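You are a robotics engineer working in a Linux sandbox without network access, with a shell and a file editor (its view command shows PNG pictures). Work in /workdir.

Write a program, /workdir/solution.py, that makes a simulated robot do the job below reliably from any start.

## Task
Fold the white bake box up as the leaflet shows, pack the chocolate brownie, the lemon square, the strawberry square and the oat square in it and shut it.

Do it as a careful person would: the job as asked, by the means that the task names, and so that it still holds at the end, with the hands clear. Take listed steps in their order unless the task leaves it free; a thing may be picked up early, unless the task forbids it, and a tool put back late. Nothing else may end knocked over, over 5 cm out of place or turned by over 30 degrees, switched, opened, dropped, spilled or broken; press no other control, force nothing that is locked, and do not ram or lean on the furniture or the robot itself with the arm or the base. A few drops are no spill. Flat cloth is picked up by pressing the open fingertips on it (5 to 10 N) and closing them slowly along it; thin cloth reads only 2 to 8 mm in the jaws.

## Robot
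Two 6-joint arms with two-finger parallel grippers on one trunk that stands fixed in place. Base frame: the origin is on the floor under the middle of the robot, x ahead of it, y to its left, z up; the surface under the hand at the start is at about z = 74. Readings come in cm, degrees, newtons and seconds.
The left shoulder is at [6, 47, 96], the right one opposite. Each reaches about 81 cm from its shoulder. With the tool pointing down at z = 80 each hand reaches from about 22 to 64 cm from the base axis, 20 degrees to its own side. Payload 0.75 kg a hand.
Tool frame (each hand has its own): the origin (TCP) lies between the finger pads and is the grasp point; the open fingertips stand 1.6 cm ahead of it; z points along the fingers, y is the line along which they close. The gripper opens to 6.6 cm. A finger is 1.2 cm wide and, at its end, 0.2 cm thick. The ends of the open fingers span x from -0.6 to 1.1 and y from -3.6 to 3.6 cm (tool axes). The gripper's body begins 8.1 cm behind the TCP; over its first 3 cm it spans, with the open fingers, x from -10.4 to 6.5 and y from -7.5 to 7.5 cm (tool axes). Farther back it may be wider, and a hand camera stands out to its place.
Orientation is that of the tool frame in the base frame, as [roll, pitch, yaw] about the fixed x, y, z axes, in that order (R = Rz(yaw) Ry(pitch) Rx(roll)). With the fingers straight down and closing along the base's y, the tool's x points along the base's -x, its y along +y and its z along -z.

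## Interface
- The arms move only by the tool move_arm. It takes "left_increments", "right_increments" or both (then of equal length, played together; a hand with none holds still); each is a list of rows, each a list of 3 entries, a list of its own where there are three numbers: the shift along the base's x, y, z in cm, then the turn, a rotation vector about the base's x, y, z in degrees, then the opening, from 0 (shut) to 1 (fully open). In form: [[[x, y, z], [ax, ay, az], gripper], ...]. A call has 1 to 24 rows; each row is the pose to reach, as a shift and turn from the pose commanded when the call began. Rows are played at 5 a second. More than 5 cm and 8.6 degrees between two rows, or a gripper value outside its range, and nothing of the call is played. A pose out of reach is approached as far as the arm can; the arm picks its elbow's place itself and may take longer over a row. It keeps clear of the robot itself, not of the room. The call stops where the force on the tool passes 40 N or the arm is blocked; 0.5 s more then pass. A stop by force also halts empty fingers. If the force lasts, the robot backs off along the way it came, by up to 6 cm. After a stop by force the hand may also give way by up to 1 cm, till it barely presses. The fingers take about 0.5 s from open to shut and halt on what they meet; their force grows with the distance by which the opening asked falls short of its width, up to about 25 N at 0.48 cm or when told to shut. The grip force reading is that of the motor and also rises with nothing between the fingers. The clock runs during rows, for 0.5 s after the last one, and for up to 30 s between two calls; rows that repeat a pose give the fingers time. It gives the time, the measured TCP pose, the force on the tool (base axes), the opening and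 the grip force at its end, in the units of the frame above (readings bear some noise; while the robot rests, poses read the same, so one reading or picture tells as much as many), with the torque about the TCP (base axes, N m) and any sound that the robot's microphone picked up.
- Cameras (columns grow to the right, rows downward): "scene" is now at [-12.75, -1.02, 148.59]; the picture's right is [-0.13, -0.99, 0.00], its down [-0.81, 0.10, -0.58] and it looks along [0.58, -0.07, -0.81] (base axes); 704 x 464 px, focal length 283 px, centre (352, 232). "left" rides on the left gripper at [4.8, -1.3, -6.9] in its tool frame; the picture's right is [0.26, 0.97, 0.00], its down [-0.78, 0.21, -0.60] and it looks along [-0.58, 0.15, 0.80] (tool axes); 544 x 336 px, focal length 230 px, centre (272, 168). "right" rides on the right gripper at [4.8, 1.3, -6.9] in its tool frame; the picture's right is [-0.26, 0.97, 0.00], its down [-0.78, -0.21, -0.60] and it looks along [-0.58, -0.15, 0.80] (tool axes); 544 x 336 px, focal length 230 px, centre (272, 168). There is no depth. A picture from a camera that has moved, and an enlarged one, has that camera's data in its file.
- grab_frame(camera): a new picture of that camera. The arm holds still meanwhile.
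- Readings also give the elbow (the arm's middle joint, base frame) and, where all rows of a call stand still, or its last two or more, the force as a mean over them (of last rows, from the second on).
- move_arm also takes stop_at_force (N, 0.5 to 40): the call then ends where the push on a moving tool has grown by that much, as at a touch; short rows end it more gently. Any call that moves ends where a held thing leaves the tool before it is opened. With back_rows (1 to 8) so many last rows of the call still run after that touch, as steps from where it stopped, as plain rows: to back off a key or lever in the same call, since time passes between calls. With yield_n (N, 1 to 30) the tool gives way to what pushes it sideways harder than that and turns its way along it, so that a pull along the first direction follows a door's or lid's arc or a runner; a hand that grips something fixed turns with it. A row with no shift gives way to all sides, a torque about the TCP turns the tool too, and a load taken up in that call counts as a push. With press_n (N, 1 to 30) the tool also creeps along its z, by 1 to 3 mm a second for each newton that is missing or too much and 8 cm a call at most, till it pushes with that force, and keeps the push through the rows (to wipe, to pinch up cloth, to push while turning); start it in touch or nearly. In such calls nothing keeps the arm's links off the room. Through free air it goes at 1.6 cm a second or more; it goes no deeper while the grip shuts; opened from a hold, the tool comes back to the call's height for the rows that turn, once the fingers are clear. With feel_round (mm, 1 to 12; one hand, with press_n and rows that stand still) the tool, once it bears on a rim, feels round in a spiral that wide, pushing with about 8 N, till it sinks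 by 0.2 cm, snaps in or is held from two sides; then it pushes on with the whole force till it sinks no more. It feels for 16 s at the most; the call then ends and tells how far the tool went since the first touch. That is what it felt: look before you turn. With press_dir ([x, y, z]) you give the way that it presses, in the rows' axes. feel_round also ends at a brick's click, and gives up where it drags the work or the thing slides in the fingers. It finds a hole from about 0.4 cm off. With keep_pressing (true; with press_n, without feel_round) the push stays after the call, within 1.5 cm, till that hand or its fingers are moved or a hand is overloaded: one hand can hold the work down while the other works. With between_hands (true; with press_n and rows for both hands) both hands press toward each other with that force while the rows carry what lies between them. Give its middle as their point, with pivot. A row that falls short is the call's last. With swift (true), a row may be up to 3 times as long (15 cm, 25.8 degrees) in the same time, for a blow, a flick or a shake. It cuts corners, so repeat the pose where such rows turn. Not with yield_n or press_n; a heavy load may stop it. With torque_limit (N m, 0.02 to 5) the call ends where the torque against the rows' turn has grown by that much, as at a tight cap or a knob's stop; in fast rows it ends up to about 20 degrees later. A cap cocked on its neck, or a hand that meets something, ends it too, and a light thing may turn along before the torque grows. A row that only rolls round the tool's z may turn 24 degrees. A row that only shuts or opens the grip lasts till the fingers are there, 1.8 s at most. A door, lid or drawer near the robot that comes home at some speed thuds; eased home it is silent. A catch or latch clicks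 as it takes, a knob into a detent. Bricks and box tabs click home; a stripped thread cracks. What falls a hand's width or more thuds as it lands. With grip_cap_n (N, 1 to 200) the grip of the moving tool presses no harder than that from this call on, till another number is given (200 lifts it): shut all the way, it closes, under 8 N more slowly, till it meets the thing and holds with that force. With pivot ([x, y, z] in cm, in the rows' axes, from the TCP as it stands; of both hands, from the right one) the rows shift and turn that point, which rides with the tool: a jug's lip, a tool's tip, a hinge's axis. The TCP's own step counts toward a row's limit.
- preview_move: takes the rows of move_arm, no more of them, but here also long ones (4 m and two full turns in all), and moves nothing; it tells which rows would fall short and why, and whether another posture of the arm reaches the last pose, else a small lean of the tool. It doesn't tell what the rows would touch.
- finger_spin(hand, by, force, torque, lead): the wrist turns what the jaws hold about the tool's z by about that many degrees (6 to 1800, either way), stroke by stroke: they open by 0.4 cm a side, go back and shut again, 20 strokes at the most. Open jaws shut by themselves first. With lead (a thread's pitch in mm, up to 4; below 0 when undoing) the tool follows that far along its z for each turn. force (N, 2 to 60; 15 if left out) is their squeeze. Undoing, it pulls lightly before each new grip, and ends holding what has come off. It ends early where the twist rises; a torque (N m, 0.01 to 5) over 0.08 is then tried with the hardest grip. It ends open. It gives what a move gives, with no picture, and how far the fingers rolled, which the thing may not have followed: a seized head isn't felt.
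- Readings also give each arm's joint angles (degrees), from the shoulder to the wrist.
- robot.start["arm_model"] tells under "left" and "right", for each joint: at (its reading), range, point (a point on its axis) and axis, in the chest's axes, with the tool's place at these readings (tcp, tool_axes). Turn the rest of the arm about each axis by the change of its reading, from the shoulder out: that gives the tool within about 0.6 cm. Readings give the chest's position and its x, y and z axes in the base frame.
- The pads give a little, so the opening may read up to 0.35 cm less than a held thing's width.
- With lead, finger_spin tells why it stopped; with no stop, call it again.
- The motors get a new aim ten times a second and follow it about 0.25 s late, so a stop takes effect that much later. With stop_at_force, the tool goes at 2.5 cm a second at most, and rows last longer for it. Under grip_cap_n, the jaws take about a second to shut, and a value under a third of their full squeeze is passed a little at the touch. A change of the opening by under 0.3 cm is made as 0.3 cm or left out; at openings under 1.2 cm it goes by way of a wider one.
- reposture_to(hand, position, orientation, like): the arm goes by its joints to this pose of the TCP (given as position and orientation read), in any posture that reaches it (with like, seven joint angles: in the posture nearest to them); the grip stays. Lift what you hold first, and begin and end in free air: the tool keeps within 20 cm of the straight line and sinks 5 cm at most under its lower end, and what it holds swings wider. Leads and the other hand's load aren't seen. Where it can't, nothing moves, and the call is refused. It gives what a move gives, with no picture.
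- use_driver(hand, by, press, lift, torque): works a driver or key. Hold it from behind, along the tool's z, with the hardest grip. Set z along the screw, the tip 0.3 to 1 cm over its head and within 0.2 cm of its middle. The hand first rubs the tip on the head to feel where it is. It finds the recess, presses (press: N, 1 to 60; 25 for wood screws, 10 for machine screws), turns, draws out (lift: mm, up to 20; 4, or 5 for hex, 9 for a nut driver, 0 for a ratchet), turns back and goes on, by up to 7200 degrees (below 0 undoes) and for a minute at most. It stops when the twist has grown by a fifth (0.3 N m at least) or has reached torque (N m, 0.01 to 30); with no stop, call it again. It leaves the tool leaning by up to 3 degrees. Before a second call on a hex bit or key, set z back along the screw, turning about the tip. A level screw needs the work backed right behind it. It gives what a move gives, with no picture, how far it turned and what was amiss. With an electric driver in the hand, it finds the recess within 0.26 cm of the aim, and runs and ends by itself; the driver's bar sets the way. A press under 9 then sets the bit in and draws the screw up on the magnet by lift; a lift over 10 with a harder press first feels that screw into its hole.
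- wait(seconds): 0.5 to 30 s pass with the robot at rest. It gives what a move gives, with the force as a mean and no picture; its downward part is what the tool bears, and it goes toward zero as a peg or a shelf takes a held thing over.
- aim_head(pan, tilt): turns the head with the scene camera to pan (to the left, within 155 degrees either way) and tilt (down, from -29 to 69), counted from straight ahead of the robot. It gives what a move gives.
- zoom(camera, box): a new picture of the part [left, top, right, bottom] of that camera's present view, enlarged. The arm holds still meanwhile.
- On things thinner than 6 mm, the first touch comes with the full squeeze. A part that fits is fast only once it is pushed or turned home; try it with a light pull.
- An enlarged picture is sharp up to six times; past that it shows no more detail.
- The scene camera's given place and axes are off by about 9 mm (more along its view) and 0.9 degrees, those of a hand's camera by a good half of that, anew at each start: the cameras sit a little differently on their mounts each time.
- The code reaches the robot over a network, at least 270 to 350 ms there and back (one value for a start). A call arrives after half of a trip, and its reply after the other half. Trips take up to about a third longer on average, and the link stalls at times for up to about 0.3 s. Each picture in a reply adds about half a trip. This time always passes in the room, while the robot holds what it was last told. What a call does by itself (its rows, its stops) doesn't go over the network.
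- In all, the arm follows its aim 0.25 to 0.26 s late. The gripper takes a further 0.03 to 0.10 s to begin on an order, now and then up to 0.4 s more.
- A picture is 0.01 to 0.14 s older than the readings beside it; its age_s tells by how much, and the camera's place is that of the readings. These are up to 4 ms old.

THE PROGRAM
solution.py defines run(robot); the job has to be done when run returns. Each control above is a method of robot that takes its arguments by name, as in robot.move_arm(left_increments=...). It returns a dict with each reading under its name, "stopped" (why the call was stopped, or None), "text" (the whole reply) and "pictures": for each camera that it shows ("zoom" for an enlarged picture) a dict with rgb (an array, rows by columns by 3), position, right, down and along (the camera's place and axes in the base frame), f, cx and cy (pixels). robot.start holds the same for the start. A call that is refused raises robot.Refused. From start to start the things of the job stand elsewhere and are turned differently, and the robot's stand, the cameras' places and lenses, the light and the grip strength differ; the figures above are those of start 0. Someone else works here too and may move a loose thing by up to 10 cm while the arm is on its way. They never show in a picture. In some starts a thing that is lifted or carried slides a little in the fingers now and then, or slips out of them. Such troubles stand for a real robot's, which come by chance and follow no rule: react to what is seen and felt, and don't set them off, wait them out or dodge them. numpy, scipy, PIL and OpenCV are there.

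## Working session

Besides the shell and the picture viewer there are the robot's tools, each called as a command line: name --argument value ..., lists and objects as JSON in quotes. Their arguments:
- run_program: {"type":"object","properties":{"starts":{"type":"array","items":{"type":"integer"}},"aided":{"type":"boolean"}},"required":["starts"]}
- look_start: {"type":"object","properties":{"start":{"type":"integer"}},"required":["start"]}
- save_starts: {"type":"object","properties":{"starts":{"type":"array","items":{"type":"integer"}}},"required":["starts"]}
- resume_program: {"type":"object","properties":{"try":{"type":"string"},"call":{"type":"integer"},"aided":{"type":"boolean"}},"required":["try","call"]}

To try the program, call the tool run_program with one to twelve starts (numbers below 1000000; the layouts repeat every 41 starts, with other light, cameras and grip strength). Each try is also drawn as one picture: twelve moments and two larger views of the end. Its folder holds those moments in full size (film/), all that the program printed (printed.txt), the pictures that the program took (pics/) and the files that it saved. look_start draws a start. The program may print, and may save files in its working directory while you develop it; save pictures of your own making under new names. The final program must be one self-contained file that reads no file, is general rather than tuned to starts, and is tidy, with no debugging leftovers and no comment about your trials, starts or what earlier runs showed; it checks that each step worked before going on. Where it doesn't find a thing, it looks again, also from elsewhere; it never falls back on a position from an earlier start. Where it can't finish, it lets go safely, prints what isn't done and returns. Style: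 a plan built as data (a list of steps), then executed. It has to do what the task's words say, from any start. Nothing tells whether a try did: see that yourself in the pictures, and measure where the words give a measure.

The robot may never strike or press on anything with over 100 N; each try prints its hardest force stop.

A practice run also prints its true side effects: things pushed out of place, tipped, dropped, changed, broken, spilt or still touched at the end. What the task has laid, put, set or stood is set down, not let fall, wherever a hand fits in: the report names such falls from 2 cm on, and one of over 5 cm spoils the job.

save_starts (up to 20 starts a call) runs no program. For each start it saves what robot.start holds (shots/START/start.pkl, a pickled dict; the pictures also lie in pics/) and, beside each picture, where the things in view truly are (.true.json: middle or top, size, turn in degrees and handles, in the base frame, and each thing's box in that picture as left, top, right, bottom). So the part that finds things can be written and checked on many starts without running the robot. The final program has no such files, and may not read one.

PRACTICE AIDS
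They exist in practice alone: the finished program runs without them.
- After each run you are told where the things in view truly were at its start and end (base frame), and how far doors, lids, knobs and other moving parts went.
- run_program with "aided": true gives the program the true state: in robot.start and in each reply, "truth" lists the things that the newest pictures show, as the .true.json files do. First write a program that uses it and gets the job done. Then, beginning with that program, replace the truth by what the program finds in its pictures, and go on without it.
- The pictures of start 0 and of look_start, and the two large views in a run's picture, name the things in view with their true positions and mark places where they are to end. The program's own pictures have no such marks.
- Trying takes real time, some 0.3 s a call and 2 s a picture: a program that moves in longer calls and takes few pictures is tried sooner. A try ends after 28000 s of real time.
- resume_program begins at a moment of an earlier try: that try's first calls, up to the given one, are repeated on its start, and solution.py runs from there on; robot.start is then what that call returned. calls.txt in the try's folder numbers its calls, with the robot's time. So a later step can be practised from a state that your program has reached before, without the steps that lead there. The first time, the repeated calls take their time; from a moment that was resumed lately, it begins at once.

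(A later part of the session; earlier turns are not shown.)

```bash
cd /workdir; cat src/g_lid.py src/h_pack.py src/z_plan.py
```

```text
# --------------------------------------------------------------------------
# The back wall and the lid
# --------------------------------------------------------------------------

TUCKED_IN = [{"back wall": 87.5, "lid": lid, "lid flap": 178 - lid} for lid in (93, 87, 82, 77)]
FLAP_OUTSIDE = {"back wall": 86, "lid": 76, "lid flap": 48}
SPRUNG_OPEN = {"back wall": 42, "lid": 50, "lid flap": 50}
# The lid's slope that the right fingers allow, their height and opening, and the angle that the left hand bows to.
TUCKING = [(152, 7.1, 6.6, 72), (152, 7.1, 4.0, 76), (156, 7.1, 1.5, 79), (160, 7.0, 4.0, 82), (163, 6.8, 6.6, 85),
           (166, 6.6, 4.0, 87), (169, 6.4, 1.5, 89)]


def from_behind(bench, lean):
    return leaning(bench.way(0, 1), lean) @ pointing_down(bench.way(0, 1))


def on_flap(bench, lid, depth):
    """The shut fingers at the foot of the flap, that much deeper than touching it."""
    flap = bench.sight.fold("lid flap")
    beyond = (0.7 * cosine(flap) + CARD / 2) / sine(flap) + 0.15 - depth
    tip = bench.on("lid", PANELS["lid flap"].crease + [0, beyond, 0.7], {"back wall": 0, "lid": lid})[0]
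    return Pose(tip, from_behind(bench, 51), 0.0)


def on_back(bench, name, radius, wall, lid, lean=51):
    """The shut fingers on the outside of the back wall or the lid."""
    spot = (0, PANELS[name].crease[1] + radius)
    pose = touching(bench, name, spot, {"back wall": wall, "lid": lid}, from_behind(bench, lean), 0)
    return pose.shifted(UP * max(0.0, TABLE + 0.7 - pose.tip[2]))


def on_hinge(bench, wall, force):
    """The shut fingers in the corner under the lid's hinge, pushing along the back wall."""
    tip, axes = bench.on("back wall", PANELS["lid"].crease + [0, 0.3, 0.4], {"back wall": wall})
    return Pose(tip, from_behind(bench, 51), 0.0, push=-force * axes[:, 1])


def on_front(bench):
    """The right hand's fingertips on top of the front wall."""
    return Pose(bench.at(0, FRONT + 0.8, 5.6), leaning(bench.way(0, -1), 40) @ pointing_down(bench.way(1, 0)))


def hold_front_wall(bench):
    bench.hold_down("right", on_front(bench), 15)


def scoop_lid(bench, _):
    """Lift the lid by its flap until it is past upright, and let it back gently."""
    start = max(0.0, bench.sight.fold("lid"))
    before = on_flap(bench, start, -3.2)
    bench.approach("left", before.shifted(UP * 5))
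    bench.expect_folding("lid", 100, ["back wall", "lid flap"])
    bench.move("left", before, hold=2)
    bench.home_in("left", 0.3)
    arc = [on_flap(bench, lid, 0.65) for lid in (*np.linspace(start, 100, 11), *range(90, 39, -10))]
    bench.move("left", *arc, on_flap(bench, 36, -2.5), step=1.5)


def raise_back_wall(bench, _):
    """Slide down the lid to its hinge, lift that off the table, then push the back wall upright."""
    sight, wall = bench.sight, max(0.0, bench.sight.fold("back wall"))
    under = [on_back(bench, "lid", 13, wall, lid, 70) for lid in np.linspace(sight.fold("lid") - 19, 80 - wall, 5)]
    down = [on_back(bench, "lid", radius, wall, lid - wall, lean) for radius, lid, lean in ((8, 80, 60), (4, 78, 52), (1.6, 76, 51))]
    under = [pose.above(TABLE + 5.6) for pose in under]
    bench.approach("left", under[0].shifted(bench.way(0, 5)), 8)
    bench.expect_folding("back wall", 45, ["lid"])
    bench.move("left", *under, *down, on_hinge(bench, wall, 0).shifted(bench.way(0, 0.8)), step=1.5, hold=2)
    bench.home_in("left")
    lift = [on_hinge(bench, angle, 9) for angle in np.linspace(wall, 38, 7)]
    bench.move("left", on_hinge(bench, wall, 9), hold=3)
    bench.move("left", *lift, lift[-1], lift[-2], lift[-3], on_hinge(bench, 14, 4), step=0.5)
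    bench.move("left", on_back(bench, "back wall", 3.8, 14, 50).shifted(bench.way(0, 3.5)), step=1)
    sight.expect_fold("lid", 55, 8)
    if bench.look() and sight.fold("back wall") < 7:
        raise Trouble("the back wall stayed down")
    bench.expect_folding("back wall", 90, ["lid", "lid flap"])
    push = [on_back(bench, "back wall", 3.8, angle, 50) for angle in range(18, 91, 12)]
    bench.move("left", *push, *push[:0:-1], push[1].shifted(bench.way(0, 8) + UP * 2), step=1.5)


def at_front(bench, y, z, lean=38):
    """The right hand's open fingers side by side, their foremost corners at a place over or before the box."""
    R = leaning(bench.way(0, -1), lean) @ pointing_down(bench.way(1, 0))
    return Pose(bench.at(0, y - 0.6 * cosine(lean), z - 0.6 * sine(lean)), R)


def flap_edge(bench, slope, flap):
    """The y and z of the flap's edge, given the lid's slope and the flap's angle."""
    panel, folds = PANELS["lid flap"], {"back wall": 88, "lid": slope - 88, "lid flap": flap}
    return bench.within(bench.on("lid flap", panel.crease + panel.out * panel.length - UP * CARD / 2, folds)[0])[1:]


def against_edge(bench, slope, flap):
    """The right fingers with their steep sides against the flap's edge."""
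    y, z = flap_edge(bench, slope, flap)
    return at_front(bench, y + 0.2, max(z - 1.3, 6.4), 22)


def along_flap(bench, slope, height):
    """The right fingers with these sides flat on the flap, which they bend well in."""
    y, z = flap_edge(bench, slope, 126)
    return at_front(bench, y - 0.3 + (z - height) * np.tan(np.radians(slope - 144)), height, slope - 130)


def astride(bench, wall, lean, gap=FULL_GAP):
    """The left hand with its lower fingertip on the back wall."""
    tip = bench.on("back wall", PANELS["back wall"].crease + [0, 3.5, -CARD / 2], {"back wall": wall})[0]
    return Pose(tip, from_behind(bench, lean), gap, 1, push=0.11 * max(0, wall - 40) * bench.way(0, -1))


def bowing(bench, lid):
    """The same, bowed so far that the upper fingertip holds the lid at an angle."""
    return astride(bench, 89, 90 - lid + np.degrees(np.arcsin(1.75 * sine(lid) / FULL_GAP)))


def shutting_ease(bench):
    return min(bench.ease("left", on_flap(bench, 0, -3.2), on_flap(bench, 100, 0), on_hinge(bench, 0, 0),
                          astride(bench, 70, 66), bowing(bench, 72), bowing(bench, 98)),
               bench.ease("right", on_front(bench), along_flap(bench, 152, 7), at_front(bench, -14, 7)))


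def bring_lid_over(bench):
    """The left hand brings the back wall up and the lid half way down, while the right one stops the box."""
    stop, wall = at_front(bench, FRONT - 0.15, 4.2), min(bench.sight.fold("back wall") - 6, 50)
    bench.approach("right", stop.shifted(bench.way(0, -1.5) + UP * 4), 9)
    bench.move("right", stop.shifted(bench.way(0, -1.5)), stop, hold=2)
    bench.home_in("right")
    first = on_back(bench, "back wall", 3.5, wall, 50)
    bench.approach("left", first.shifted(bench.way(0, 9) + UP * 3), 5)
    bench.move("left", first.shifted(bench.way(0, 2)), hold=2)
    bench.home_in("left", 0.3)
    bench.move("left", first, on_back(bench, "back wall", 3.5, wall + 16, 50, 56), astride(bench, 66, 60, 0.0),
               astride(bench, 70, 64, 0.0), step=1.5)
    bench.move("left", astride(bench, 70, 66), astride(bench, 80, 62), astride(bench, 89, 56), bowing(bench, 60),
               bowing(bench, 66), step=1.5, spin=4, jaw=1)
    bench.move("right", at_front(bench, -12, 4.5), at_front(bench, -13, 9, 30), hold=2)


def shut_lid(bench, _):
    """The right hand bends the flap in over the front wall, and gives way as the left one bows the lid down.

    The flap clings to the fingers. It slides down only while it lies flat on them and the moving jaws rub it.
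    """
    sight, push = bench.sight, 5 * bench.way(0, 1)
    bring_lid_over(bench)
    bows = {lid: bowing(bench, lid) for lid in range(70, 96)}
    sight.expect_place(sight.place + bench.way(0, -0.4), 0.3)
    for name, angle, spread in (("back wall", 89, 2), ("lid", 65, 4), ("lid flap", sight.fold("lid flap"), 4)):
        sight.expect_fold(name, angle, spread)
    bench.look()
    slope = sight.fold("back wall") + sight.fold("lid")
    arc = [against_edge(bench, slope, flap) for flap in np.linspace(sight.fold("lid flap"), 105, 5)]
    bench.move("right", arc[0].shifted(bench.way(0, -1.3)), hold=2)
    bench.home_in("right")
    bench.move("right", *[pose.but(push=push) for pose in arc], step=0.8)
    for slope, height, gap, lid in TUCKING:
        tucking = along_flap(bench, slope, height).but(gap=gap, push=push)
        bench.rig.move({"left": [bows[lid]], "right": [tucking]}, spin=2, step=0.5, jaw=0.5)
    bench.move("right", *[at_front(bench, y, z).but(gap=gap) for y, z in ((-8.4, 6.7), (-14, 7))], step=1)
    bench.move("left", bows[92], bows[95], spin=2, hold=2)
    off = bows[95].but(push=np.zeros(3))
    bench.move("left", off.shifted(bench.way(0, 0.6) + UP * 0.6), off.shifted(bench.way(0, 2) + UP * 3), step=0.5)


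def press_lid(bench, _):
    """Press a lid whose flap is in, but that stands ajar, with a fingertip."""
    spot = bench.on("lid", PANELS["lid flap"].crease + [0, -2, -CARD / 2])[0]
    pose = Pose(spot, leaning(bench.way(0, 1), 15) @ pointing_down(bench.way(1, 0)), 0.0)
    bench.approach("left", pose.shifted(UP * 3))
    bench.move("left", pose.but(tip=bench.at(0, -5.7, 5.3), push=-6 * UP), step=0.6, hold=3)
    bench.move("left", pose.shifted(UP * 3), step=0.6)


def covered(bench, shot):
    """Whether a shot shows little but white card where the cakes would show."""
    R, p = bench.sight.camera(shot)
    points = np.array([[bench.at(x, y, 2.3) for x in np.arange(-5.5, 5.6, 0.25)] for y in np.arange(-6, 4, 0.25)])
    return coloured(tint(sample(shot.rgb, shot.pixels((points - p) @ R)), bench.white[None])).mean() < 0.35


def check_lid(bench):
    """See whether the lid has sprung open again, or else how far down it lies."""
    bench.clear_view()
    sight, shot = bench.sight, bench.box_shot()

    def fit(folds):
        with bench.supposing(sight.place, folds):
            return np.nansum(sight.evidence(shot, sight.rough_fit(shot, sight.x)) - 0.4)

    folds, spread = (max(*TUCKED_IN, FLAP_OUTSIDE, key=fit), 0.5) if covered(bench, shot) else (SPRUNG_OPEN, 8)
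    for name, angle in folds.items():
        sight.expect_fold(name, angle, spread)
    bench.check()


# --------------------------------------------------------------------------
# Packing
# --------------------------------------------------------------------------

SLOTS = [(3.1, 3.3), (-3.1, 3.3), (3.1, -2.9), (-3.1, -2.9)]
LEANS = [s * lean for lean in (1, 12, 20, 26, 31, 36, 41) for s in (-1, 1)]
CAKE_GRIP, LOOSE = 3.3, CAKE_WIDTH + 0.5


@dataclass(order=True)
class Way:
    """How a cake gets from one place to another: the same hand and lean at both keep it level."""
    merit: float
    hand: str
    lean: float
    closing_there: float
    closing_here: float


def cake_grip(middle, closing, lean, gap=FULL_GAP):
    """The fingers on two sides of a cake, leaning about the line along which they close."""
    R = turn(heading(closing), lean) @ pointing_down(heading(closing))
    return Pose(middle + 0.8 * R[:, 2] * [1, 1, 0] + UP * (0.45 + 0.6 * sine(abs(lean)) - CAKE_HEIGHT / 2), R, gap)


def grips(bench, cake, gap, neighbours):
    """For each hand and lean, how well the hand gets at a cake in a place, and along which bearing best."""
    def merit(hand, pose):
        over = pose.shifted(UP * 6)
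        ease = bench.ease(hand, pose, over)
        if ease < 0:
            return ease
        return min(ease, 2 * bench.clearance(hand, pose, fingers=True), 0.7 * bench.clearance(hand, over),
                   *(0.5 + 2 * neighbour.gap_to(finger_points(pose)).min() for neighbour in neighbours))

    return {(hand, lean): max((merit(hand, cake_grip(cake.middle, cake.yaw + k, lean, gap)), cake.yaw + k)
                              for k in range(0, 360, 90)) for hand in SIDE for lean in LEANS}


def best_way(there, here):
    return max(Way(min(there[key][0], here[key][0]) - abs(key[1]) / 300, *key, there[key][1], here[key][1]) for key in there)


def in_slot(bench, slot):
    return Cake(bench.at(*slot, CARD + CAKE_HEIGHT / 2), bench.sight.place[2])


def in_tray(bench, cake):
    return outside(cake.outline(), bench.sight.place, 8.3).max() < 0


def cakes_packed(bench):
    return sum(in_tray(bench, cake) for cake in bench.cakes.values())


def packing_ways(bench):
    """For each cake that is not yet in a slot, the slot that it is best given and the way there."""
    slots, loose = [in_slot(bench, slot) for slot in SLOTS], []
    for cake in bench.cakes.values():
        taken = [slot for slot in slots if outside(cake.outline(), slot.place, CAKE_WIDTH / 2).max() < 0.8]
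        slots = [slot for slot in slots if slot not in taken]
        loose += [] if taken else [cake]
    taking = [grips(bench, cake, FULL_GAP, bench.beside(cake)) for cake in loose]
    laying = [grips(bench, slot, LOOSE, [cake for cake in bench.cakes.values() if cake not in loose]) for slot in slots]
    ways = [[best_way(there, here) for here in laying] for there in taking]
    order = max(permutations(range(len(slots)), len(loose)),
                key=lambda order: sum(np.sqrt(max(row[k].merit, 0)) for row, k in zip(ways, order)))
    return [(cake, slots[k], row[k]) for cake, row, k in zip(loose, ways, order)]


def relays(bench, cake, slot):
    """The ways to free spots on the slate from which a cake can get to its slot, best first."""
    there, here, options = grips(bench, cake, FULL_GAP, bench.beside(cake)), grips(bench, slot, LOOSE, []), []
    for along in range(-12, 13, 3):
        spot = Cake(np.array([*placed(np.array([0, along]), bench.slate), TABLE + SLATE_HEIGHT + CAKE_HEIGHT / 2]), bench.slate[2])
        if all(np.linalg.norm(spot.middle - other.middle) > 7 for other in bench.cakes.values()):
            between = grips(bench, spot, FULL_GAP, bench.beside(cake))
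            way = best_way(there, between)
            options.append((cake, spot, replace(way, merit=min(way.merit, best_way(between, here).merit))))
    return sorted((option for option in options if option[2].merit > 0), key=lambda option: option[2], reverse=True)


@cache
def place_for_packing(bench):
    def merit(place):
        with bench.supposing(place, {"back wall": 38, "lid": 50}):
            ease = shutting_ease(bench)
            return ease if ease < 0.2 else min(ease, 0.6) + sum(np.sqrt(max(way.merit, 0)) for _, _, way in packing_ways(bench))

    return max((bench.clear_of_slate((max(x, bench.near_edge + 8.5), y, 0), ((-9, -10.5), (9, 0)))
                for x in (31, 35, 39) for y in (4, 8)), key=merit)


def squeezing(pose):
    """The same pose with the jaws told to shut: on a cake, they then keep to the capped force."""
    return pose.but(gap=0.0, width=CAKE_WIDTH - 0.6)


def holds_cake(bench, hand):
    return CAKE_WIDTH - 1.6 < bench.arms[hand].width < CAKE_WIDTH + 0.2


def take_cake(bench, cake, way):
    """Look at a cake from above and again from close by, grip it lightly and lift it."""
    hand = way.hand

    def see_cake(near, within):
        seen = fit_cake(bench.sight, bench.rig.shot(hand), bench.white[hand], near.middle, within + 0.6)
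        if seen.fit < FAINT_FIT or np.linalg.norm(seen.middle - near.middle) > within:
            raise Trouble("a cake is not where it was")
        return seen

    bench.travel(hand, cake_grip(cake.middle, way.closing_there, way.lean).shifted(UP * 7))
    seen = see_cake(cake, 1.8)
    pose = cake_grip(seen.middle, way.closing_there + (seen.yaw - way.closing_there + 45) % 90 - 45, way.lean)
    bench.move(hand, pose.shifted(UP * 2.4), hold=2)
    bench.home_in(hand)
    see_cake(seen, 0.6)
    bench.move(hand, pose, step=1.2, hold=2)
    bench.home_in(hand, 0.25)
    bench.move(hand, pose.but(gap=LOOSE + 0.2), hold=0)
    bench.move(hand, squeezing(pose), hold=4, grip_cap_n=CAKE_GRIP)
    if not holds_cake(bench, hand):
        raise Trouble("the grip missed a cake")
    higher = UP * (bench.arms[hand].now().tip - pose.tip)[2]
    bench.move(hand, squeezing(pose).shifted(UP * 1.5), step=1)
    return pose.but(gap=LOOSE), higher


def carry(bench, hand, goal):
    """Take a cake low over the other cakes and the box's walls, turning early or late as suits the arm."""
    start, under = bench.arms[hand].wanted, goal.tip[2] - bench.base_height(goal.tip)

    def raised(pose):
        return pose.above(under + np.interp(outside(pose.tip, bench.sight.place, 8.8), [8, 13], [6.3, 4.0]))

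    if bench.arms[hand].adrift:
        bench.move(hand, raised(start))
        bench.rig.settle(hand)
    turns = bench.by_joints(hand, raised(start), raised(goal))
    paths = [[raised(pose.but(tip=start.tip + (goal.tip - start.tip) * share))
              for pose, share in zip(turns, np.linspace(0, 1, len(turns)) ** pace)] for pace in (1, 0.4, 2.5)]
    bench.move(hand, *max(paths, key=lambda path: min(5, slack(hand, *path))), step=4, hold=2)


def clear_of_lid(bench, hand, pose):
    """The pose, moved toward the box's front so that the hand can rise past the open lid."""
    def merit(moved):
        rising = [moved.shifted(UP * height) for height in (0, 5, 10, 15)]
        return min(4, slack(hand, *rising), *(bench.clearance(hand, each, fingers=True) for each in rising))

    return max((pose.shifted(bench.way(0, -shift)) for shift in range(0, 11, 2)), key=merit)


def lay_cake(bench, hand, pose):
    """Carry a cake to a place and set it down."""
    held = squeezing(pose).shifted(UP * 0.2)
    carry(bench, hand, held)
    if bench.base_height(pose.tip) == CARD:
        bench.confirm()
    bench.home_in(hand, 0.3)
    if not holds_cake(bench, hand):
        raise Trouble("a cake has slipped out")
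    bench.move(hand, held.shifted(UP * 2.3), step=1.5, hold=2)
    bench.home_in(hand)
    bench.move(hand, held, step=0.8, hold=2)
    bench.home_in(hand)
    bench.move(hand, held.but(gap=pose.gap), hold=3)
    bench.move(hand, pose.shifted(UP * 2), pose.shifted(UP * 6), clear_of_lid(bench, hand, pose.shifted(UP * 7)), step=2)


def pack_cake(bench, _):
    """Move the first cake that has a way to a free slot there, or else move one nearer on the slate."""
    ways = packing_ways(bench)
    free = [(cake, slot, way) for cake, slot, way in ways
            if all(other.gap_to(slot.outline()).min() > 0.2 for other in bench.beside(cake))]
    moves = [move for move in free if move[2].merit > 0] \
        or [move for cake, slot, _ in free for move in relays(bench, cake, slot)]
    if not moves:
        raise Trouble("no hand can take a cake to the box")
    cake, goal, way = moves[0]
    taken, higher = take_cake(bench, cake, way)
    try:
        lay_cake(bench, way.hand, cake_grip(goal.middle + higher, way.closing_here, way.lean, LOOSE))
        cake.middle = goal.middle
    except Trouble:
        if holds_cake(bench, way.hand):
            lay_cake(bench, way.hand, taken.shifted(higher))
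        raise


# --------------------------------------------------------------------------
# The plan
# --------------------------------------------------------------------------

@dataclass
class Step:
    """An action is repeated until what is then seen reaches the aim; after the last try, the least will do."""
    name: str
    act: Callable           # takes the bench and the number of the try
    measure: Callable
    aim: float
    least: float
    tries: int
    place: Callable = None  # where the box is to stand
    hold: Callable = None   # how the right hand holds it down
    look: Callable = Bench.check


def folded(*names):
    """The measure that adds up these creases' angles."""
    return lambda bench: sum(map(bench.sight.fold, names))


def lever(name, goal, crease=None, panel=None):
    return partial(stroke, crease=crease or name, panel=panel or name, goal=goal, gives=name)


def make_plan():
    sides = ["right side", "left side"]
    ears = [("left back ear", 174, 87), ("right back ear", 174, 87),
            ("left front ear", 162, 79), ("right front ear", 162, 79)]
    return [
        Step("find the flat box", survey, lambda bench: len(bench.white), 3, 3, 4),
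        Step("find the cakes", lambda bench, _: bench.find_cakes(), lambda bench: len(bench.cakes), 4, 4, 3),
        *[Step(f"crease the {name}", lever(name, 95), folded(name), 34, 25, 14, place_for_sides) for name in sides],
        *[Step(f"stand the {name} up", partial(sweep, name=name), folded(name), 81, 77, 6, place_for_sides,
               hold_inner_wall) for name in sides],
        *[Step(f"turn the {name} in", partial(fold_ear, name=name, goal=goal), folded(name), aim, aim - 4, 8,
               place_for_sides, hold_inner_wall) for name, goal, aim in ears],
        Step("crease the inner wall", lever("inner wall", 170, "wall top", "inner wall"), folded("inner wall"),
             82, 76, 20, place_for_inner_wall),
        Step("raise the front wall", lever("front wall", 97, "front wall", "wall top"), folded("front wall"),
             42, 36, 14, place_for_inner_wall),
        *[Step(f"square the {name}", partial(square_up, name=name), folded(name), 82, 70, 1, place_for_inner_wall)
          for name in sides],
        Step("roll the inner wall into its slots", roll_front, folded(*LATCHED), 260, 260, 6, place_for_rolling),
        *[Step(f"turn the {name} in", lever(name, 178), folded(name), 93, 89, 20, place_for_wings)
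          for name in ("left lid wing", "right lid wing")],
        Step("turn the lid flap in", lever("lid flap", 107), folded("lid flap"), 51, 45, 14, place_for_wings),
        Step("crease the lid", scoop_lid, folded("lid"), 36, 30, 5, place_for_packing, hold_front_wall),
        Step("raise the back wall", raise_back_wall, folded("back wall"), 30, 24, 5, None, hold_front_wall),
        Step("pack the cakes", pack_cake, cakes_packed, 4, 4, 14, look=Bench.check_with_cakes),
        Step("shut the lid", shut_lid, folded("back wall", "lid"), 168, 163, 5, look=check_lid),
        Step("press the lid home", press_lid, folded("back wall", "lid"), 177, 173, 2, look=check_lid),
    ]


def perform(bench, step):
    before = -np.inf
    for attempt in range(step.tries):
        if step.measure(bench) >= step.aim:
            return
        stuck, before = step.measure(bench) < before + 1, step.measure(bench)
        try:
            if step.place:
                bring(bench, step.place(bench), closely=stuck)
            bench.hold_with(step.hold)
            step.act(bench, attempt)
        except Trouble as trouble:
            print(f"{step.name}: {trouble}")
            bench.back_off()
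        step.look(bench)
    if step.measure(bench) < step.least:
        raise Trouble("its tries are used up")


def run(robot):
    bench, steps = Bench(robot), make_plan()
    for k, step in enumerate(steps):
        try:
            perform(bench, step)
        except Trouble as trouble:
            print(f"Stopped at '{step.name}': {trouble}. Not done: {'; '.join(rest.name for rest in steps[k:])}.")
            bench.back_off()
            return
    print("The box is folded, packed and shut.")
```

```bash
cd /workdir; cat src/f_fold.py; cat src/dev.py
```

```text
# --------------------------------------------------------------------------
# Levering panels up from the table
# --------------------------------------------------------------------------

@dataclass
class Lever:
    """One finger stands on the box a little inside a crease; the other bears on the panel beyond it.

    While the hand rolls over the standing finger, the panel's edge clings to the other one's pad.
    Once the panel stands steeply enough to the pad, it slides, and closing the fingers folds it on.
    A flat panel needs so hard a pinch that the standing finger may slip as far as the crease.
    """
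    middle: np.ndarray    # of the crease
    out: np.ndarray
    length: float
    start: float
    inset: float
    side: int             # which finger stands
    skew: float           # how far the hand leans along the crease, to keep its wrist bent
    SLIDES = 55

    def clinging(self, roll):
        rise = sine(self.start) + self.inset / self.length * sine(roll)
        return max(self.start, roll + np.degrees(np.arcsin(min(sine(self.SLIDES + 1), rise))))

    def farthest(self, roll):
        if self.clinging(roll) - roll < self.SLIDES:
            return self.clinging(roll)
        return roll + np.degrees(np.arccos(max(-1.0, (0.45 - self.inset * cosine(roll)) / self.length)))

    def flattening(self, angle):
        """The roll at which the free fingertip bears on a panel that is folded far over."""
        radius = self.length - 1.35
        return bearing([self.inset + radius * cosine(angle), radius * sine(angle) - CARD / 2 * cosine(angle)])

    def width(self, roll, angle):
        """The opening that holds the panel at an angle."""
        if angle - roll < 90:
            return self.inset * cosine(roll) + self.length * cosine(angle - roll) + CARD / 2 * sine(angle - roll)
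        return (self.inset * sine(angle) + CARD / 2) / sine(angle - roll)

    def pose(self, roll, angle=None, press=0.0):
        """The hand at a roll, open or holding the panel at an angle."""
        raised = CARD / 2 + 0.2 * sine(max(roll, 0)) + 0.6 * sine(abs(self.skew)) * cosine(roll)
        R = leaning(-self.out, roll) @ turn(self.out, self.skew) @ pointing_down(-self.side * self.out)
        pose = Pose(self.middle - self.out * self.inset + UP * raised, R, side=self.side, push=-press * UP)
        if angle is None:
            return pose
        width = min(FULL_GAP, self.width(roll, angle))
        squeeze = 1.3 + self.inset * (self.start < 12)
        return pose.but(width=width, gap=width - squeeze * (angle - roll < self.SLIDES))


def chord(bench, crease, panel):
    """The length and the angle of the line from a crease to the far edge of its own or a farther panel."""
    near, far = PANELS[crease], PANELS[panel]
    line = bench.within(bench.on(panel, far.crease + far.out * far.length)[0]) - near.crease - UP * CARD / 2
    return np.hypot(line @ near.out, line[2]), bearing([line @ near.out, line[2]])


def lever_for(bench, crease, panel):
    """The way to lever a panel about a crease that best suits the left arm."""
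    (length, start), near = chord(bench, crease, panel), PANELS[crease]
    inset = min(4.6, FULL_GAP - 0.45 - length * (max(cosine(start), 0) + 0.04 * sine(start)))
    levers = [Lever(bench.at(*near.crease[:2], CARD / 2), bench.way(*near.out[:2]), length, max(start, 0), inset,
                    side, skew) for skew in (0, -5, 5, -10, 10, -14, 14) for side in (-1, 1)]

    def merit(lever):
        poses = [lever.pose(roll) for roll in range(0, 41, 8)]
        return min(6, slack("left", *poses[:3 if start < 4 else 6])), -abs(lever.skew), slack("left", *poses)

    return max(levers, key=merit)


def widest_roll(bench, lever, crease, goal):
    """How far the hand can roll before the arm runs out of reach or the gripper meets the box."""
    for roll in range(42, 14, -2):
        poses = [lever.pose(0), lever.pose(roll / 2), lever.pose(roll, min(goal, lever.farthest(roll)))]
        if slack("left", *poses) > 3 and bench.clearance("left", poses[-1], [crease]) > 0.3:
            break
    return roll


def take_stand(bench, lever, roll, force):
    """Set the standing finger down, and move the lever's pivot to where it has landed."""
    stand, wide = lever.pose(roll), lever.out * min(1.2, max(lever.inset, 1.0))
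    bench.move("left", stand.shifted(UP * 7 + wide), stand.shifted(UP * 2 + wide), stand.shifted(UP * 1.4),
               stand.shifted(UP * 0.8), step=2, hold=2)
    bench.home_in("left", 0.25)
    bench.move("left", stand.shifted(UP * 0.1), lever.pose(roll, press=force), step=0.9, hold=2)
    miss = (bench.arms["left"].now(lever.side).tip - stand.tip) * [1, 1, 0]
    lever.inset -= miss @ lever.out
    lever.middle = lever.middle + miss - lever.out * (miss @ lever.out)


def flatten(bench, lever, roll, start, goal):
    """Fold a panel on until it lies nearly flat between the fingertips, and let it come back."""
    def roll_at(angle):
        return min(roll, np.interp(angle, [start, 135], [roll, lever.flattening(135)]), lever.flattening(max(angle, 135)))

    path = [lever.pose(roll_at(angle), angle, 32) for angle in np.linspace(start, goal, 10)]
    bench.move("left", *path, spin=4, jaw=0.5, hold=2, grip_cap_n=14)
    bench.move("left", *[pose.but(push=-15 * UP) for pose in path[::-2]], spin=6, jaw=0.9, hold=0)


def leave_stand(bench, lever):
    """Open and roll back slowly, since a panel that snaps back loses its crease."""
    arm = bench.arms["left"]
    with suppress(Trouble):
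        roll = np.degrees(np.arcsin(arm.now().R[:, 2] @ lever.out))
        eased = lever.pose(roll, press=9).but(gap=arm.width + 0.3)
        bench.move("left", eased, eased, lever.pose(0.7 * roll, press=9), lever.pose(2, press=6), jaw=0.45, hold=0)
    bench.move("left", lever.pose(2).shifted(UP * 0.8), lever.pose(0).shifted(UP * 7))


def stroke(bench, _, crease, panel, goal, gives):
    """Lever a panel about a crease toward an angle. Of the two creases on the way, the one named last gives."""
    arm, lever = bench.arms["left"], lever_for(bench, crease, panel)
    bench.approach("left", lever.pose(0).shifted(UP * 7))
    bench.expect_folding(gives, min(goal, lever.farthest(42)), PANELS_ON[panel])
    widest, first = widest_roll(bench, lever, crease, goal), min(0.0, 0.15 * lever.start - 3)
    force = np.interp(lever.start, [10, 45], [26, 19])

    def press():
        return np.clip(-arm.wanted.push[2] + 0.7 * (force - arm.force[2]), force - 6, force + 14)

    take_stand(bench, lever, first, force + 3)
    with suppress(Trouble):
        bench.move("left", lever.pose(first, lever.start, press()), jaw=0.4, hold=4, grip_cap_n=13)
        for roll in np.linspace(0, widest, 5)[1:]:
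            angle = min(goal, lever.clinging(roll))
            bench.move("left", lever.pose(roll, angle, press()), spin=3, jaw=0.3, hold=0,
                       grip_cap_n=np.interp(lever.start, [3, 7], [18, 9]))
            if lever.start < 12 and arm.grip < 2:
                break
        if goal > 150 and lever.inset > lever.length + 0.2 and angle > 80:
            flatten(bench, lever, roll, angle, goal)
        else:
            last = min(goal, lever.farthest(roll), roll + 108)
            while angle + 1 < last and arm.width < lever.width(roll, angle) + 0.35:
                angle = min(angle + 20, last)
                bench.move("left", lever.pose(roll, angle, press() + 6), jaw=0.35, hold=2, grip_cap_n=14)
    leave_stand(bench, lever)


def square_up(bench, _, name):
    """Pinch a side wall upright, with the inner finger standing on the floor."""
    lever = replace(lever_for(bench, name, name), inset=3.5)
    stand = lever.pose(0, press=12)
    bench.approach("left", lever.pose(0).shifted(UP * 7))
    bench.sight.doubt([name], 3.5)
    take_stand(bench, lever, 0, 12)
    bench.move("left", stand.but(gap=3.3), jaw=0.5, hold=3, grip_cap_n=8)
    bench.move("left", stand, lever.pose(0).shifted(UP * 0.8), lever.pose(0).shifted(UP * 7), jaw=0.6)


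# --------------------------------------------------------------------------
# Pushing the sides and the ears round their creases
# --------------------------------------------------------------------------

def holding_pose(bench, hand, spot, others):
    """How a hand best presses both fingertips on a flat spot while the other goes through some poses."""
    def merit(pose):
        return min(slack(hand, pose) / 3, bench.clearance(hand, pose), 3 * bench.headroom(hand, pose) - 2, 4,
                   *(hands_apart({hand: pose, other(hand): working}) for working in others))

    return max((Pose(spot + UP * (CARD + 0.6 * sine(lean)), leaning(toward, lean) @ pointing_down(s * np.cross(UP, toward)))
                for lean in (15, 25, 35, 42) for toward in map(heading, SIDE[hand] * np.arange(60, 151, 15))
                for s in (-1, 1)), key=merit)


def sweep_poses(bench, name, angles):
    """The shut fingers, upright, as they push a side wall through these angles."""
    panel, poses = PANELS[name], []
    middle, out = bench.at(*panel.crease[:2], CARD / 2), bench.way(*panel.out[:2])
    for angle in angles:
        top = panel.length * sine(angle)
        z = top - 1.1 * sine(max(90, angle))
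        at_face = (z * cosine(angle) + CARD / 2) / sine(angle)
        at_edge = panel.length * cosine(angle) + CARD / 2 * sine(angle) + 0.38 * (top - z)
        poses.append(Pose(middle + out * (max(at_face, at_edge) + 0.2) + UP * z, pointing_down(bench.way(-1, 0)), 0.0))
    return poses


def sweep(bench, attempt, name):
    """Push a side wall far over the floor, so that it springs back to upright."""
    start, out = bench.sight.fold(name), bench.way(*PANELS[name].out[:2])
    goal, force = 142, 24 + 4 * min(attempt, 3)
    poses = sweep_poses(bench, name, [start, *np.linspace(start + 15, goal, 9)])
    low = min(1.4, poses[0].tip[2] - TABLE - 0.7) * (start < 65)
    before = poses[0].shifted(out * (0.8 + 0.38 * low) - UP * low)
    bench.approach("left", before.shifted(UP * 3))
    bench.expect_folding(name, goal + 15, PANELS_ON[name])
    bench.move("left", before, hold=2)
    bench.home_in("left", 0.3)
    with suppress(Trouble):
        bench.move("left", *poses[1:])
        bench.move("left", poses[-1].but(push=-force * UP), hold=12)
    back = sweep_poses(bench, name, np.linspace(goal - 7, 70, 6))
    bench.move("left", *back, back[-1].shifted(out * 0.5 + UP * 4))


def touching(bench, name, spot, folds, R, side):
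    """A finger (or both, shut: side 0) as it bears on a panel's outer face, its tip over a spot of the panel."""
    point, axes = bench.on(name, [*spot, 0], folds)
    local = finger_edges(side) @ R.T @ axes
    over = PANELS[name].beyond(local + [*spot, 0]) <= 0
    return Pose(point - axes[:, 2] * (local[over, 2].max() + CARD / 2), R, FULL_GAP * abs(side), side)


def ear_poses(bench, name, angles, pinch):
    """A finger takes an ear round its crease.

    At first that is the outer finger, low down, where it hardly bends the side wall. To pinch, it is the
    inner one, and the outer one backs the side wall up.
    """
    panel = PANELS[name]
    sign, wall = int(np.sign(panel.crease[0])), min(bench.sight.fold(panel.parent), 84)
    inward, poses = bench.way(-sign, 0), []
    for angle in angles:
        radius = np.interp(angle, [0, 90], [3.8, 3.2 if pinch else 2.4])
        spot = (sign * (10.4 if pinch else 9.4), panel.crease[1] + panel.out[1] * radius)
        folds = {name: angle, panel.parent: wall}
        pose = touching(bench, name, spot, folds, pointing_down(sign * inward), sign if pinch else -sign)
        if pinch:
            behind = bench.on(panel.parent, [sign * 13, panel.crease[1], -CARD / 2], folds)[0]
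            pose.gap = min(FULL_GAP, (pose.tip - behind) @ inward + np.interp(angle, [70, 95, 115], [1.5, 0.6, 0]))
        poses.append(pose)
    return poses


def fold_ear(bench, _, name, goal):
    start = bench.sight.fold(name)
    pinch = start > 35
    goal = goal if pinch else 105
    poses = ear_poses(bench, name, np.linspace(start, goal, 11), pinch)
    before = poses[0].shifted(-1.3 * bench.on(name, PANELS[name].crease)[1][:, 2] * [1, 1, 0])
    clear = UP * 5 + bench.way(*np.sign(PANELS[name].crease[:2]) * [3, -2.5]) * (not pinch)
    bench.approach("left", before.shifted(clear))
    bench.expect_folding(name, goal, [PANELS[name].parent])
    bench.move("left", before, step=1.5, hold=2)
    bench.home_in("left", 0.3)
    with suppress(Trouble):
        bench.move("left", *poses, jaw=0.6, hold=2, grip_cap_n=15)
    back = ear_poses(bench, name, np.linspace(goal, springs_back_to(goal) - 15, 5), pinch)
    bench.move("left", *back, back[-1].shifted(clear), jaw=0.8)


def hold_inner_wall(bench):
    """The right hand holds the flat inner wall down, out of the way of the work on the sides and ears."""
    working = sweep_poses(bench, "right side", [60, 160])
    with bench.supposing(bench.sight.place, {"left side": 82, "right side": 82}):
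        for name in ("left front ear", "right front ear"):
            working += ear_poses(bench, name, [0, 45, 90, 110], False) + ear_poses(bench, name, [55, 90], True)
        pose = holding_pose(bench, "right", bench.at(0, -16.3), working)
    bench.hold_down("right", pose, 19)


def place_for_sides(bench):
    return bench.clear_of_slate((max(38.5, bench.near_edge + 14.5), 25, 0), ((-13.5, -20), (13.5, 0)))


def place_for_inner_wall(bench):
    return bench.clear_of_slate(place_for_sides(bench), ((-3, -23), (3, 0)))


def place_for_wings(bench):
    return bench.clear_of_slate((max(39.5, bench.near_edge + 13.5), 15, 0), ((-9, -10), (9, 0)))


# --------------------------------------------------------------------------
# Rolling the front wall over the ears
# --------------------------------------------------------------------------

FRONT = PANELS["front wall"].crease[1]
LATCHED = {"front wall": 89, "wall top": 83, "inner wall": 97}
SPRUNG = {"front wall": 53, "wall top": 18, "inner wall": 84}


def roll_poses(bench, tilt):
    """The right hand's outer finger raises the front wall, then its inner one takes the inner wall round."""
    def pose(lean, y, z, gap=FULL_GAP):
        R = leaning(bench.way(-1, 0), tilt) @ leaning(bench.way(0, -1), lean) @ pointing_down(bench.way(0, 1))
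        return Pose(bench.at(-1, FRONT + y, z + 0.6 * (sine(tilt) - 0.2)), R, gap, -1)

    def raising(angle, clear):
        out = CARD / 2 + clear
        return pose(30, -4 * cosine(angle) - out * sine(angle), CARD / 2 + 4 * sine(angle) - out * cosine(angle))

    def rolling(top, inner, lean):
        folds = {"front wall": 91, "wall top": top, "inner wall": inner}
        _, y, z = bench.within(bench.on("inner wall", PANELS["inner wall"].crease - [0, 3.7, CARD / 2], folds)[0])
        gap = (y - FRONT + 0.05) / cosine(lean)
        return pose(lean, -0.05, z - gap * sine(lean), gap)

    start = min(bench.sight.fold("front wall"), 80)
    stages = [(6, 81, 30), (7, 97, 28), (9, 112, 24), (12, 125, 20), (18, 133, 15), (28, 135, 8), (50, 122, 2)]
    return [raising(start - 3, 1.2), *[raising(a, 0.2 * cosine(a)) for a in np.linspace(start, 91, 6)],
            pose(30, -0.15, 5.0), pose(30, -0.15, 5.0, 4.3), *[rolling(*stage) for stage in stages]]


def rolling_tilt(bench):
    """How well the right arm can roll the wall, and how far it best tilts toward the robot for that."""
    return max((bench.ease("right", *roll_poses(bench, tilt)[::2], roll_poses(bench, tilt)[-1]) - tilt / 100, tilt)
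               for tilt in (12, 20, 28, 34))


@cache
def place_for_rolling(bench):
    def merit(place):
        with bench.supposing(place):
            return rolling_tilt(bench)[0] - abs(place[0] - 35) / 50 - abs(place[2]) / 100

    return max((bench.clear_of_slate((max(x, bench.near_edge + 6.5), 14.5, yaw), ((-9, -9.6), (9, 0)), ((-5, -13.5), (2, 0)))
                for x in (31, 33, 35) for yaw in (0, 10, 20)), key=merit)


def pressing_pose(bench, spot):
    """How the left hand best sets its shut fingertips on a spot beside the right one."""
    def merit(pose):
        return min(slack("left", pose) / 3, *(hands_apart({"left": way, "right": bench.arms["right"].wanted})
                                              for way in (pose, pose.backed(5))))

    return max((Pose(spot, leaning(heading(toward), lean) @ pointing_down(heading(closing)), 0.0)
                for lean in (20, 30, 40) for toward in range(30, 121, 15) for closing in range(0, 360, 45)), key=merit)


def let_go_of_front(bench, pose):
    wide = pose.but(gap=FULL_GAP).shifted(bench.way(0, -2) + UP * 2)
    bench.move("right", pose, wide, wide.shifted(bench.way(0, -2) + UP * 5), step=1, jaw=0.6)


def press_tabs_home(bench):
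    """The right hand keeps the two walls lightly together; both hands push down until the tabs click."""
    right, clicks = bench.arms["right"], bench.rig.clicks
    clamp = right.wanted.shifted(UP * (right.now(-1).tip - right.wanted.tip)[2]).but(push=-4 * UP)
    bench.move("right", clamp)
    bench.withdraw("left")
    presser = pressing_pose(bench, bench.at(6, FRONT + 0.45, 5.5))
    bench.travel("left", presser.backed(12))
    bench.move("left", presser.backed(2).shifted(UP * 0.7), presser.shifted(UP * 0.8), hold=2)
    bench.home_in("left")
    bench.move("left", presser.shifted(-UP * 0.2).but(push=-8 * UP), hold=3)
    with suppress(Trouble):
        for force in (14, 20, 26, 31, 35, 38, 41):
            clamp = clamp.shifted(-UP * 0.2).but(push=-8 * UP)
            bench.move("right", clamp, hold=3, grip_cap_n=6)
            bench.move("left", presser.shifted(-UP * 0.3).but(push=-force * UP), hold=3)
            if bench.rig.clicks > clicks + 1 or bench.arms["left"].force[2] > 35:
                break
    loose = clamp.but(gap=1.6, width=None, push=np.zeros(3)).shifted(bench.way(0, -0.3))
    bench.move("right", loose, hold=3)
    bench.move("left", presser.shifted(UP), presser.backed(8), hold=2)
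    let_go_of_front(bench, loose)
    return bench.rig.clicks > clicks


def roll_front(bench, _):
    right, poses = bench.arms["right"], roll_poses(bench, rolling_tilt(bench)[1])
    bench.hold_down("left", holding_pose(bench, "left", bench.at(0, 1), poses[:1] + poses[6:]), 16)
    bench.approach("right", poses[0].shifted(UP * 6 + bench.way(0, -2)))
    for name, angle in SPRUNG.items():
        bench.sight.expect_fold(name, angle, 13)
    bench.move("right", poses[0], hold=2)
    bench.home_in("right", 0.25)
    with suppress(Trouble):
        for part in (poses[1:8], *([pose] for pose in poses[8:])):
            bench.move("right", *part, step=0.6, jaw=0.4, spin=3, hold=2, grip_cap_n=15)
        bench.move("right", poses[-1].but(gap=0, width=0.9), hold=5, grip_cap_n=200)
    if right.adrift or right.width > 1.6:
        let_go_of_front(bench, right.now(-1))
    elif press_tabs_home(bench):
        for name, angle in LATCHED.items():
            bench.sight.expect_fold(name, angle, 13 if name == "front wall" else 1)
    bench.withdraw("left")
    for name in PANELS:
        if "side" in name or "front ear" in name:
            bench.sight.expect_fold(name, 87.5, 2.5)
import pickle, builtins, os, time, traceback
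np.set_printoptions(precision=2,suppress=True,linewidth=170)
MOCK=os.getcwd()=='/tmp/mock'
_log=open('log.txt','w'); _det=open('detail.txt','w')
def det(*a): builtins.print(*a,file=_det,flush=True)
def log(*a): builtins.print(*a,file=_log,flush=True); det('#',*a)
def print(*a): builtins.print(*a); log('PRINT',*a)
class Spy:
    def __init__(s,robot,n=0): s.r=robot; s.n=n; s.start=robot.start; s.Refused=robot.Refused; s.truth={}; s.age={}; s.note(robot.start)
    def note(s,r):
        for t in r.get('truth',[]): k=t['name'].replace('white bake box','').strip() or 'box'; s.truth[k]=t; s.age[k]=s.n
    def __getattr__(s,k):
        def f(**a):
            r=getattr(s.r,k)(**a); s.n+=k!='preview_move'; s.note(r)
            ex=[l for l in r['text'].split('\n') if not l.startswith(('time','left_','right_','chest','head','left joints','right joints','stops so far'))]
            if ex and k not in('grab_frame','zoom'): (det if 'held thing' in ex[0] and len(ex)==1 else log)('  !!',s.n,' '.join(ex)[:110])
            return r
        return f
AB=lambda k:''.join(w[0] for w in k.split()) if k!='lid' else k
def tangles(B): return {k:t['now'] for k,t in B.rig.robot.truth.items() if 'now' in t}
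def boxerr(B):
    b=B.rig.robot.truth.get('box')
    return ' box %s%s'%(','.join('%.1f'%x for x in np.r_[b['centre'][:2],b['yaw']]-B.sight.place),' z%.1f t%d'%(b['centre'][2],b['tilt']) if b['tilt'] or b['centre'][2]>74.25 else '') if b else ''
def state(B,tag,hands):
    s=''
    for h in hands:
        a=B.arms[h]; n=a.now(a.wanted.side); RB=B.axes()
        f=lambda v,p:','.join('%.*f'%(p,x) for x in v); s+=' %s %s e %s w%.2f g%.0f F%s'%(h[0].upper(),f((n.tip-B.at(0,0))@RB,1),f((n.tcp-a.wanted.tcp)@RB,1),a.width,a.grip,f(a.force@RB,0))
    now={AB(k):round(v) for k,v in tangles(B).items()}; old=DEV.get('old',{}); DEV['old']=now
    det(B.rig.robot.n,tag+s+boxerr(B),' '.join('%s=%d'%(k,v) for k,v in now.items() if v!=old.get(k,0)))
DEV={}
def save(B,name):
    r=B.rig.robot
    D=dict(B={k:v for k,v in vars(B).items() if k not in('rig','sight','arms','overview','cakes','holding')},holding=B.holding and B.holding.__name__,cakes={k:vars(c) for k,c in B.cakes.items()},sight=vars(B.sight),arms={h:{k:(vars(v) if k=='wanted' else v) for k,v in vars(a).items() if k!='sight'} for h,a in B.arms.items()},overview=vars(B.overview),n=r.n,truth=r.truth)
    os.makedirs('ck',exist_ok=True); pickle.dump(D,open('ck/%s.pkl'%name,'wb'))
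def restore(B,path):
    D=pickle.load(open('/workdir/runs/'+path+'.pkl','rb')); vars(B).update(D['B']); vars(B.sight).update(D['sight'])
    B.holding=D['holding'] and globals()[D['holding']]; B.cakes={k:Cake(**c) for k,c in D['cakes'].items()}
    for h,a in D['arms'].items(): vars(B.arms[h]).update(a); B.arms[h].wanted=Pose(**a['wanted'])
    B.overview=Shot.__new__(Shot); vars(B.overview).update(D['overview']); B.rig.robot.n=D['n']; B.rig.robot.truth={**D['truth'],**B.rig.robot.truth}
def keep(B,shot,tag,x,P):
    if MOCK: return
    os.makedirs('keep',exist_ok=True)
    d={k:v for k,v in vars(shot).items() if k not in('card','blocked','rgb')}; d['png']=cv2.imencode('.png',shot.rgb)[1]
    pickle.dump(dict(shot=d,x=x,P=P,after=B.sight.x.copy(),truth=dict(B.rig.robot.truth),white=B.white),open('keep/%04d_%s.pkl'%(B.rig.robot.n,tag),'wb'))
def patch(cls,name):
    def deco(f):
        old=getattr(cls,name); setattr(cls,name,lambda *a,**k:f(old,*a,**k))
    return deco
@patch(Rig,'move')
def _(old,s,paths,**k):
    import sys; fr=sys._getframe(2)
    while fr.f_code.co_name in('move','<lambda>','_'): fr=fr.f_back
    try: return old(s,paths,**k)
    finally: state(DEV['B'],fr.f_code.co_name,SIDE if fr.f_code.co_name in('roll_front','press_tabs_home') else paths)
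@patch(Sight,'see')
def _(old,S,shot):
    if 'B' not in DEV: return old(S,shot)
    B=DEV['B']; x,P=S.x.copy(),S.P.copy(); doubt=S.doubtful; ok=old(S,shot); keep(B,shot,shot.hand or 'see',x,P)
    if shot.hand: det('see',shot.hand,ok); return ok
    T=tangles(B); r=B.rig.robot; out=[]
    for k,name in enumerate(PANELS):
        t=T.get(name); fresh=t is not None and r.age.get(name,-9)>=r.n-1; e=S.folds[k]
        if doubt[k] and abs(e-DEV.get(name,0))>1.5 or abs(e-DEV.get(name,0))>3 or fresh and abs(t-e)>3: out.append('%s=%.0f'%(AB(name),e)+('(%.0f%s)'%(t,'' if fresh else '?') if t is not None and abs(t-e)>2 else '')); DEV[name]=e
    log(' ',r.n,'see %.2f'%(S.agreement(shot,S.x) if not MOCK else 1) if ok else 'SEE FAILED',('at %.1f,%.1f,%.0f'%tuple(S.place) if np.abs(S.place-DEV.get('at',0)).max()>.6 else '')+boxerr(B),*out); DEV['at']=S.place
    return ok
@patch(Bench,'find_cakes')
def _(old,B):
    try: old(B)
    finally:
        keep(B,B.overview,'cakes',B.sight.x.copy(),B.sight.P.copy()); T=B.rig.robot.truth
        log('  cakes',' '.join('%s %.1f,%.1f,%.0f f%.2f'%(k[:3],*(B.within(c.middle)[:2] if in_tray(B,c) else c.middle[:2]),c.yaw,c.fit)+(' (%.1f,%.1f)'%tuple((T[k]['centre']-c.middle)[:2]) if k in T else '') for k,c in B.cakes.items()),'slate',B.slate,'edge',B.near_edge)
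_perform=perform
def perform(B,step):
    k=DEV['k']=DEV.get('k',-1)+1
    if k==0:
        B.rig.robot=Spy(B.rig.robot); DEV['B']=B; DEV['t']=time.time()
        if RESUME: restore(B,'%s/ck/%02d'%RESUME)
    if RESUME and k<RESUME[1]: return
    if k>=STOP: raise SystemExit
    if B.overview: save(B,'%02d'%k)
    log('== %d %s call %d t%d'%(k,step.name,B.rig.robot.n,time.time()-DEV['t']))
    _perform(B,step)
_run=run
def run(robot):
    try: _run(robot)
    except SystemExit: save(DEV['B'],'%02d'%DEV['k']); log('== stop',DEV['k'],'call',DEV['B'].rig.robot.n)
    except Exception:
        log('CRASH',' | '.join(l.strip()[-100:] for l in traceback.format_exc().split('\n') if 'File' in l or not l.startswith(' '))[-600:])
        if MOCK: raise
    log('end call',DEV['B'].rig.robot.n,'t%d'%(time.time()-DEV['t']))
RESUME=None; STOP=99
```

```bash
cd /workdir; cat det.sh; cat ld.py; cat exp12.py.txt; grep -n "" runs/098_start2/log.txt | sed -n 1,200p | cut -c1-220 | grep -i -n "inner" | head -50
```

```text
#!/bin/bash
awk -v a=$2 -v b=$3 '($1>=a&&$1<=b&&$1!="#"&&$1!="see")||($1=="!!"&&$2>=a&&$2<=b)||($1=="#"&&(($2+0>=a&&$2+0<=b)||($2=="!!"&&$3>=a&&$3<=b)))' /workdir/runs/$1/detail.txt | cut -c1-${4:-140}
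import pickle,sys,types,numpy as np,os
os.makedirs('/tmp/mock',exist_ok=True); src=open('/workdir/solution.py').read(); os.chdir('/tmp/mock')
M=types.ModuleType('sol'); sys.modules['sol']=M; exec(compile(src,'/workdir/solution.py','exec'),M.__dict__)
globals().update({k:v for k,v in vars(M).items() if not k.startswith('__') and k!='print'})
class R0:
    def __init__(s,n=4): s.start=pickle.load(open(f'/workdir/shots/{n}/start.pkl','rb'))
def bench(place,folds={},n=4):
    B=Bench(R0(n)); B.sight.expect_place(place,.1)
    for k in PANELS:
        if AB(k) in folds: B.sight.expect_fold(k,folds[AB(k)],.1)
    return B
TRAY=dict(ls=89,rs=89,lfe=88,rfe=88,lbe=91,rbe=91,fw=89,wt=86,iw=93)
import json,glob
def things(n):
    T=json.load(open(glob.glob(f'/workdir/shots/{n}/pics/*scene.true.json')[0])); T=T if isinstance(T,list) else T['things']
    return {t['name']:t for t in T}
def kept(f):
    D=pickle.load(open(f,'rb')); d=D['shot']; s=Shot.__new__(Shot); vars(s).update(d)
    if 'png' in d: s.rgb=cv2.imdecode(d['png'],1)
    s.white,s.card=whiteness(s.rgb); s.blocked=np.zeros(s.card.shape,np.uint8)
    S=Sight(); S.x,S.P=D['x'].copy(),D['P'].copy(); S.D=D; return s,S,D['truth']

def overlay(S,s,x=None):
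    x=S.x if x is None else x; im=s.rgb[...,::-1].copy(); im[s.blocked>0]//=2; ev=S.evidence(s,x); uv=S.outline(s,*S.eye(s,x),x[S.PART['folds']])[1]
    for (u,v),e in zip(uv,ev):
        if e==e: cv2.circle(im,(int(u*8),int(v*8)),10,(0,255*float(e),255*float(1-e)),-1,cv2.LINE_AA,3)
    return im
def mont(ims,c=2,k=1):
    H=max(i.shape[0] for i in ims); W=max(i.shape[1] for i in ims); ims=[cv2.copyMakeBorder(i,0,H-i.shape[0],0,W-i.shape[1],0) for i in ims]; ims+=[ims[0]*0]*(-len(ims)%c)
    cv2.imwrite('/tmp/m.png',cv2.resize(np.vstack([np.hstack(ims[i:i+c]) for i in range(0,len(ims),c)]),None,fx=k,fy=k,interpolation=cv2.INTER_AREA))
def layout(n):
    T={}
    for f in glob.glob(f'/workdir/shots/{n}/pics/*.true.json'):
        for t in json.load(open(f))['things']: T[t['name']]=t
    if 'slate board' not in T:
        c=np.array([t['centre'] for k,t in T.items() if k in TINTS]); d=np.linalg.svd(c-c.mean(0))[2][0]
        T['slate board']=dict(centre=[*c.mean(0)[:2].round(1),74.6],yaw=round(bearing(d)+90))
    return T
def pic(run,name,like):
    d=json.load(open(f'/workdir/runs/{run}/pics/{name}.json')); d['rgb']=cv2.imread(f'/workdir/runs/{run}/pics/{name}.png')[...,::-1].copy()
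    return Shot(d,None,{})
def truex(S,T):
    x=S.x.copy()
    for k,name in enumerate(PANELS):
        if name in T and 'now' in T[name]: x[33+k]=T[name]['now']
    return x
RESUME=('089_start12',20); STOP=99
_restore=restore
def restore(B,path):
    _restore(B,path); B.holding=None
    for a in B.arms.values(): a.read(B.rig.robot.start); a.anchor(6.6)
    for h in SIDE: B.rig.settle(h)
    B.check_with_cakes()
36:36:== 10 crease the inner wall call 294 t796
68:68:PRINT Stopped at 'crease the inner wall': its tries are used up. Not done: crease the inner wall; raise the front wall; square the right side; square the left side; roll the inner wall into its slots; turn the left li
```

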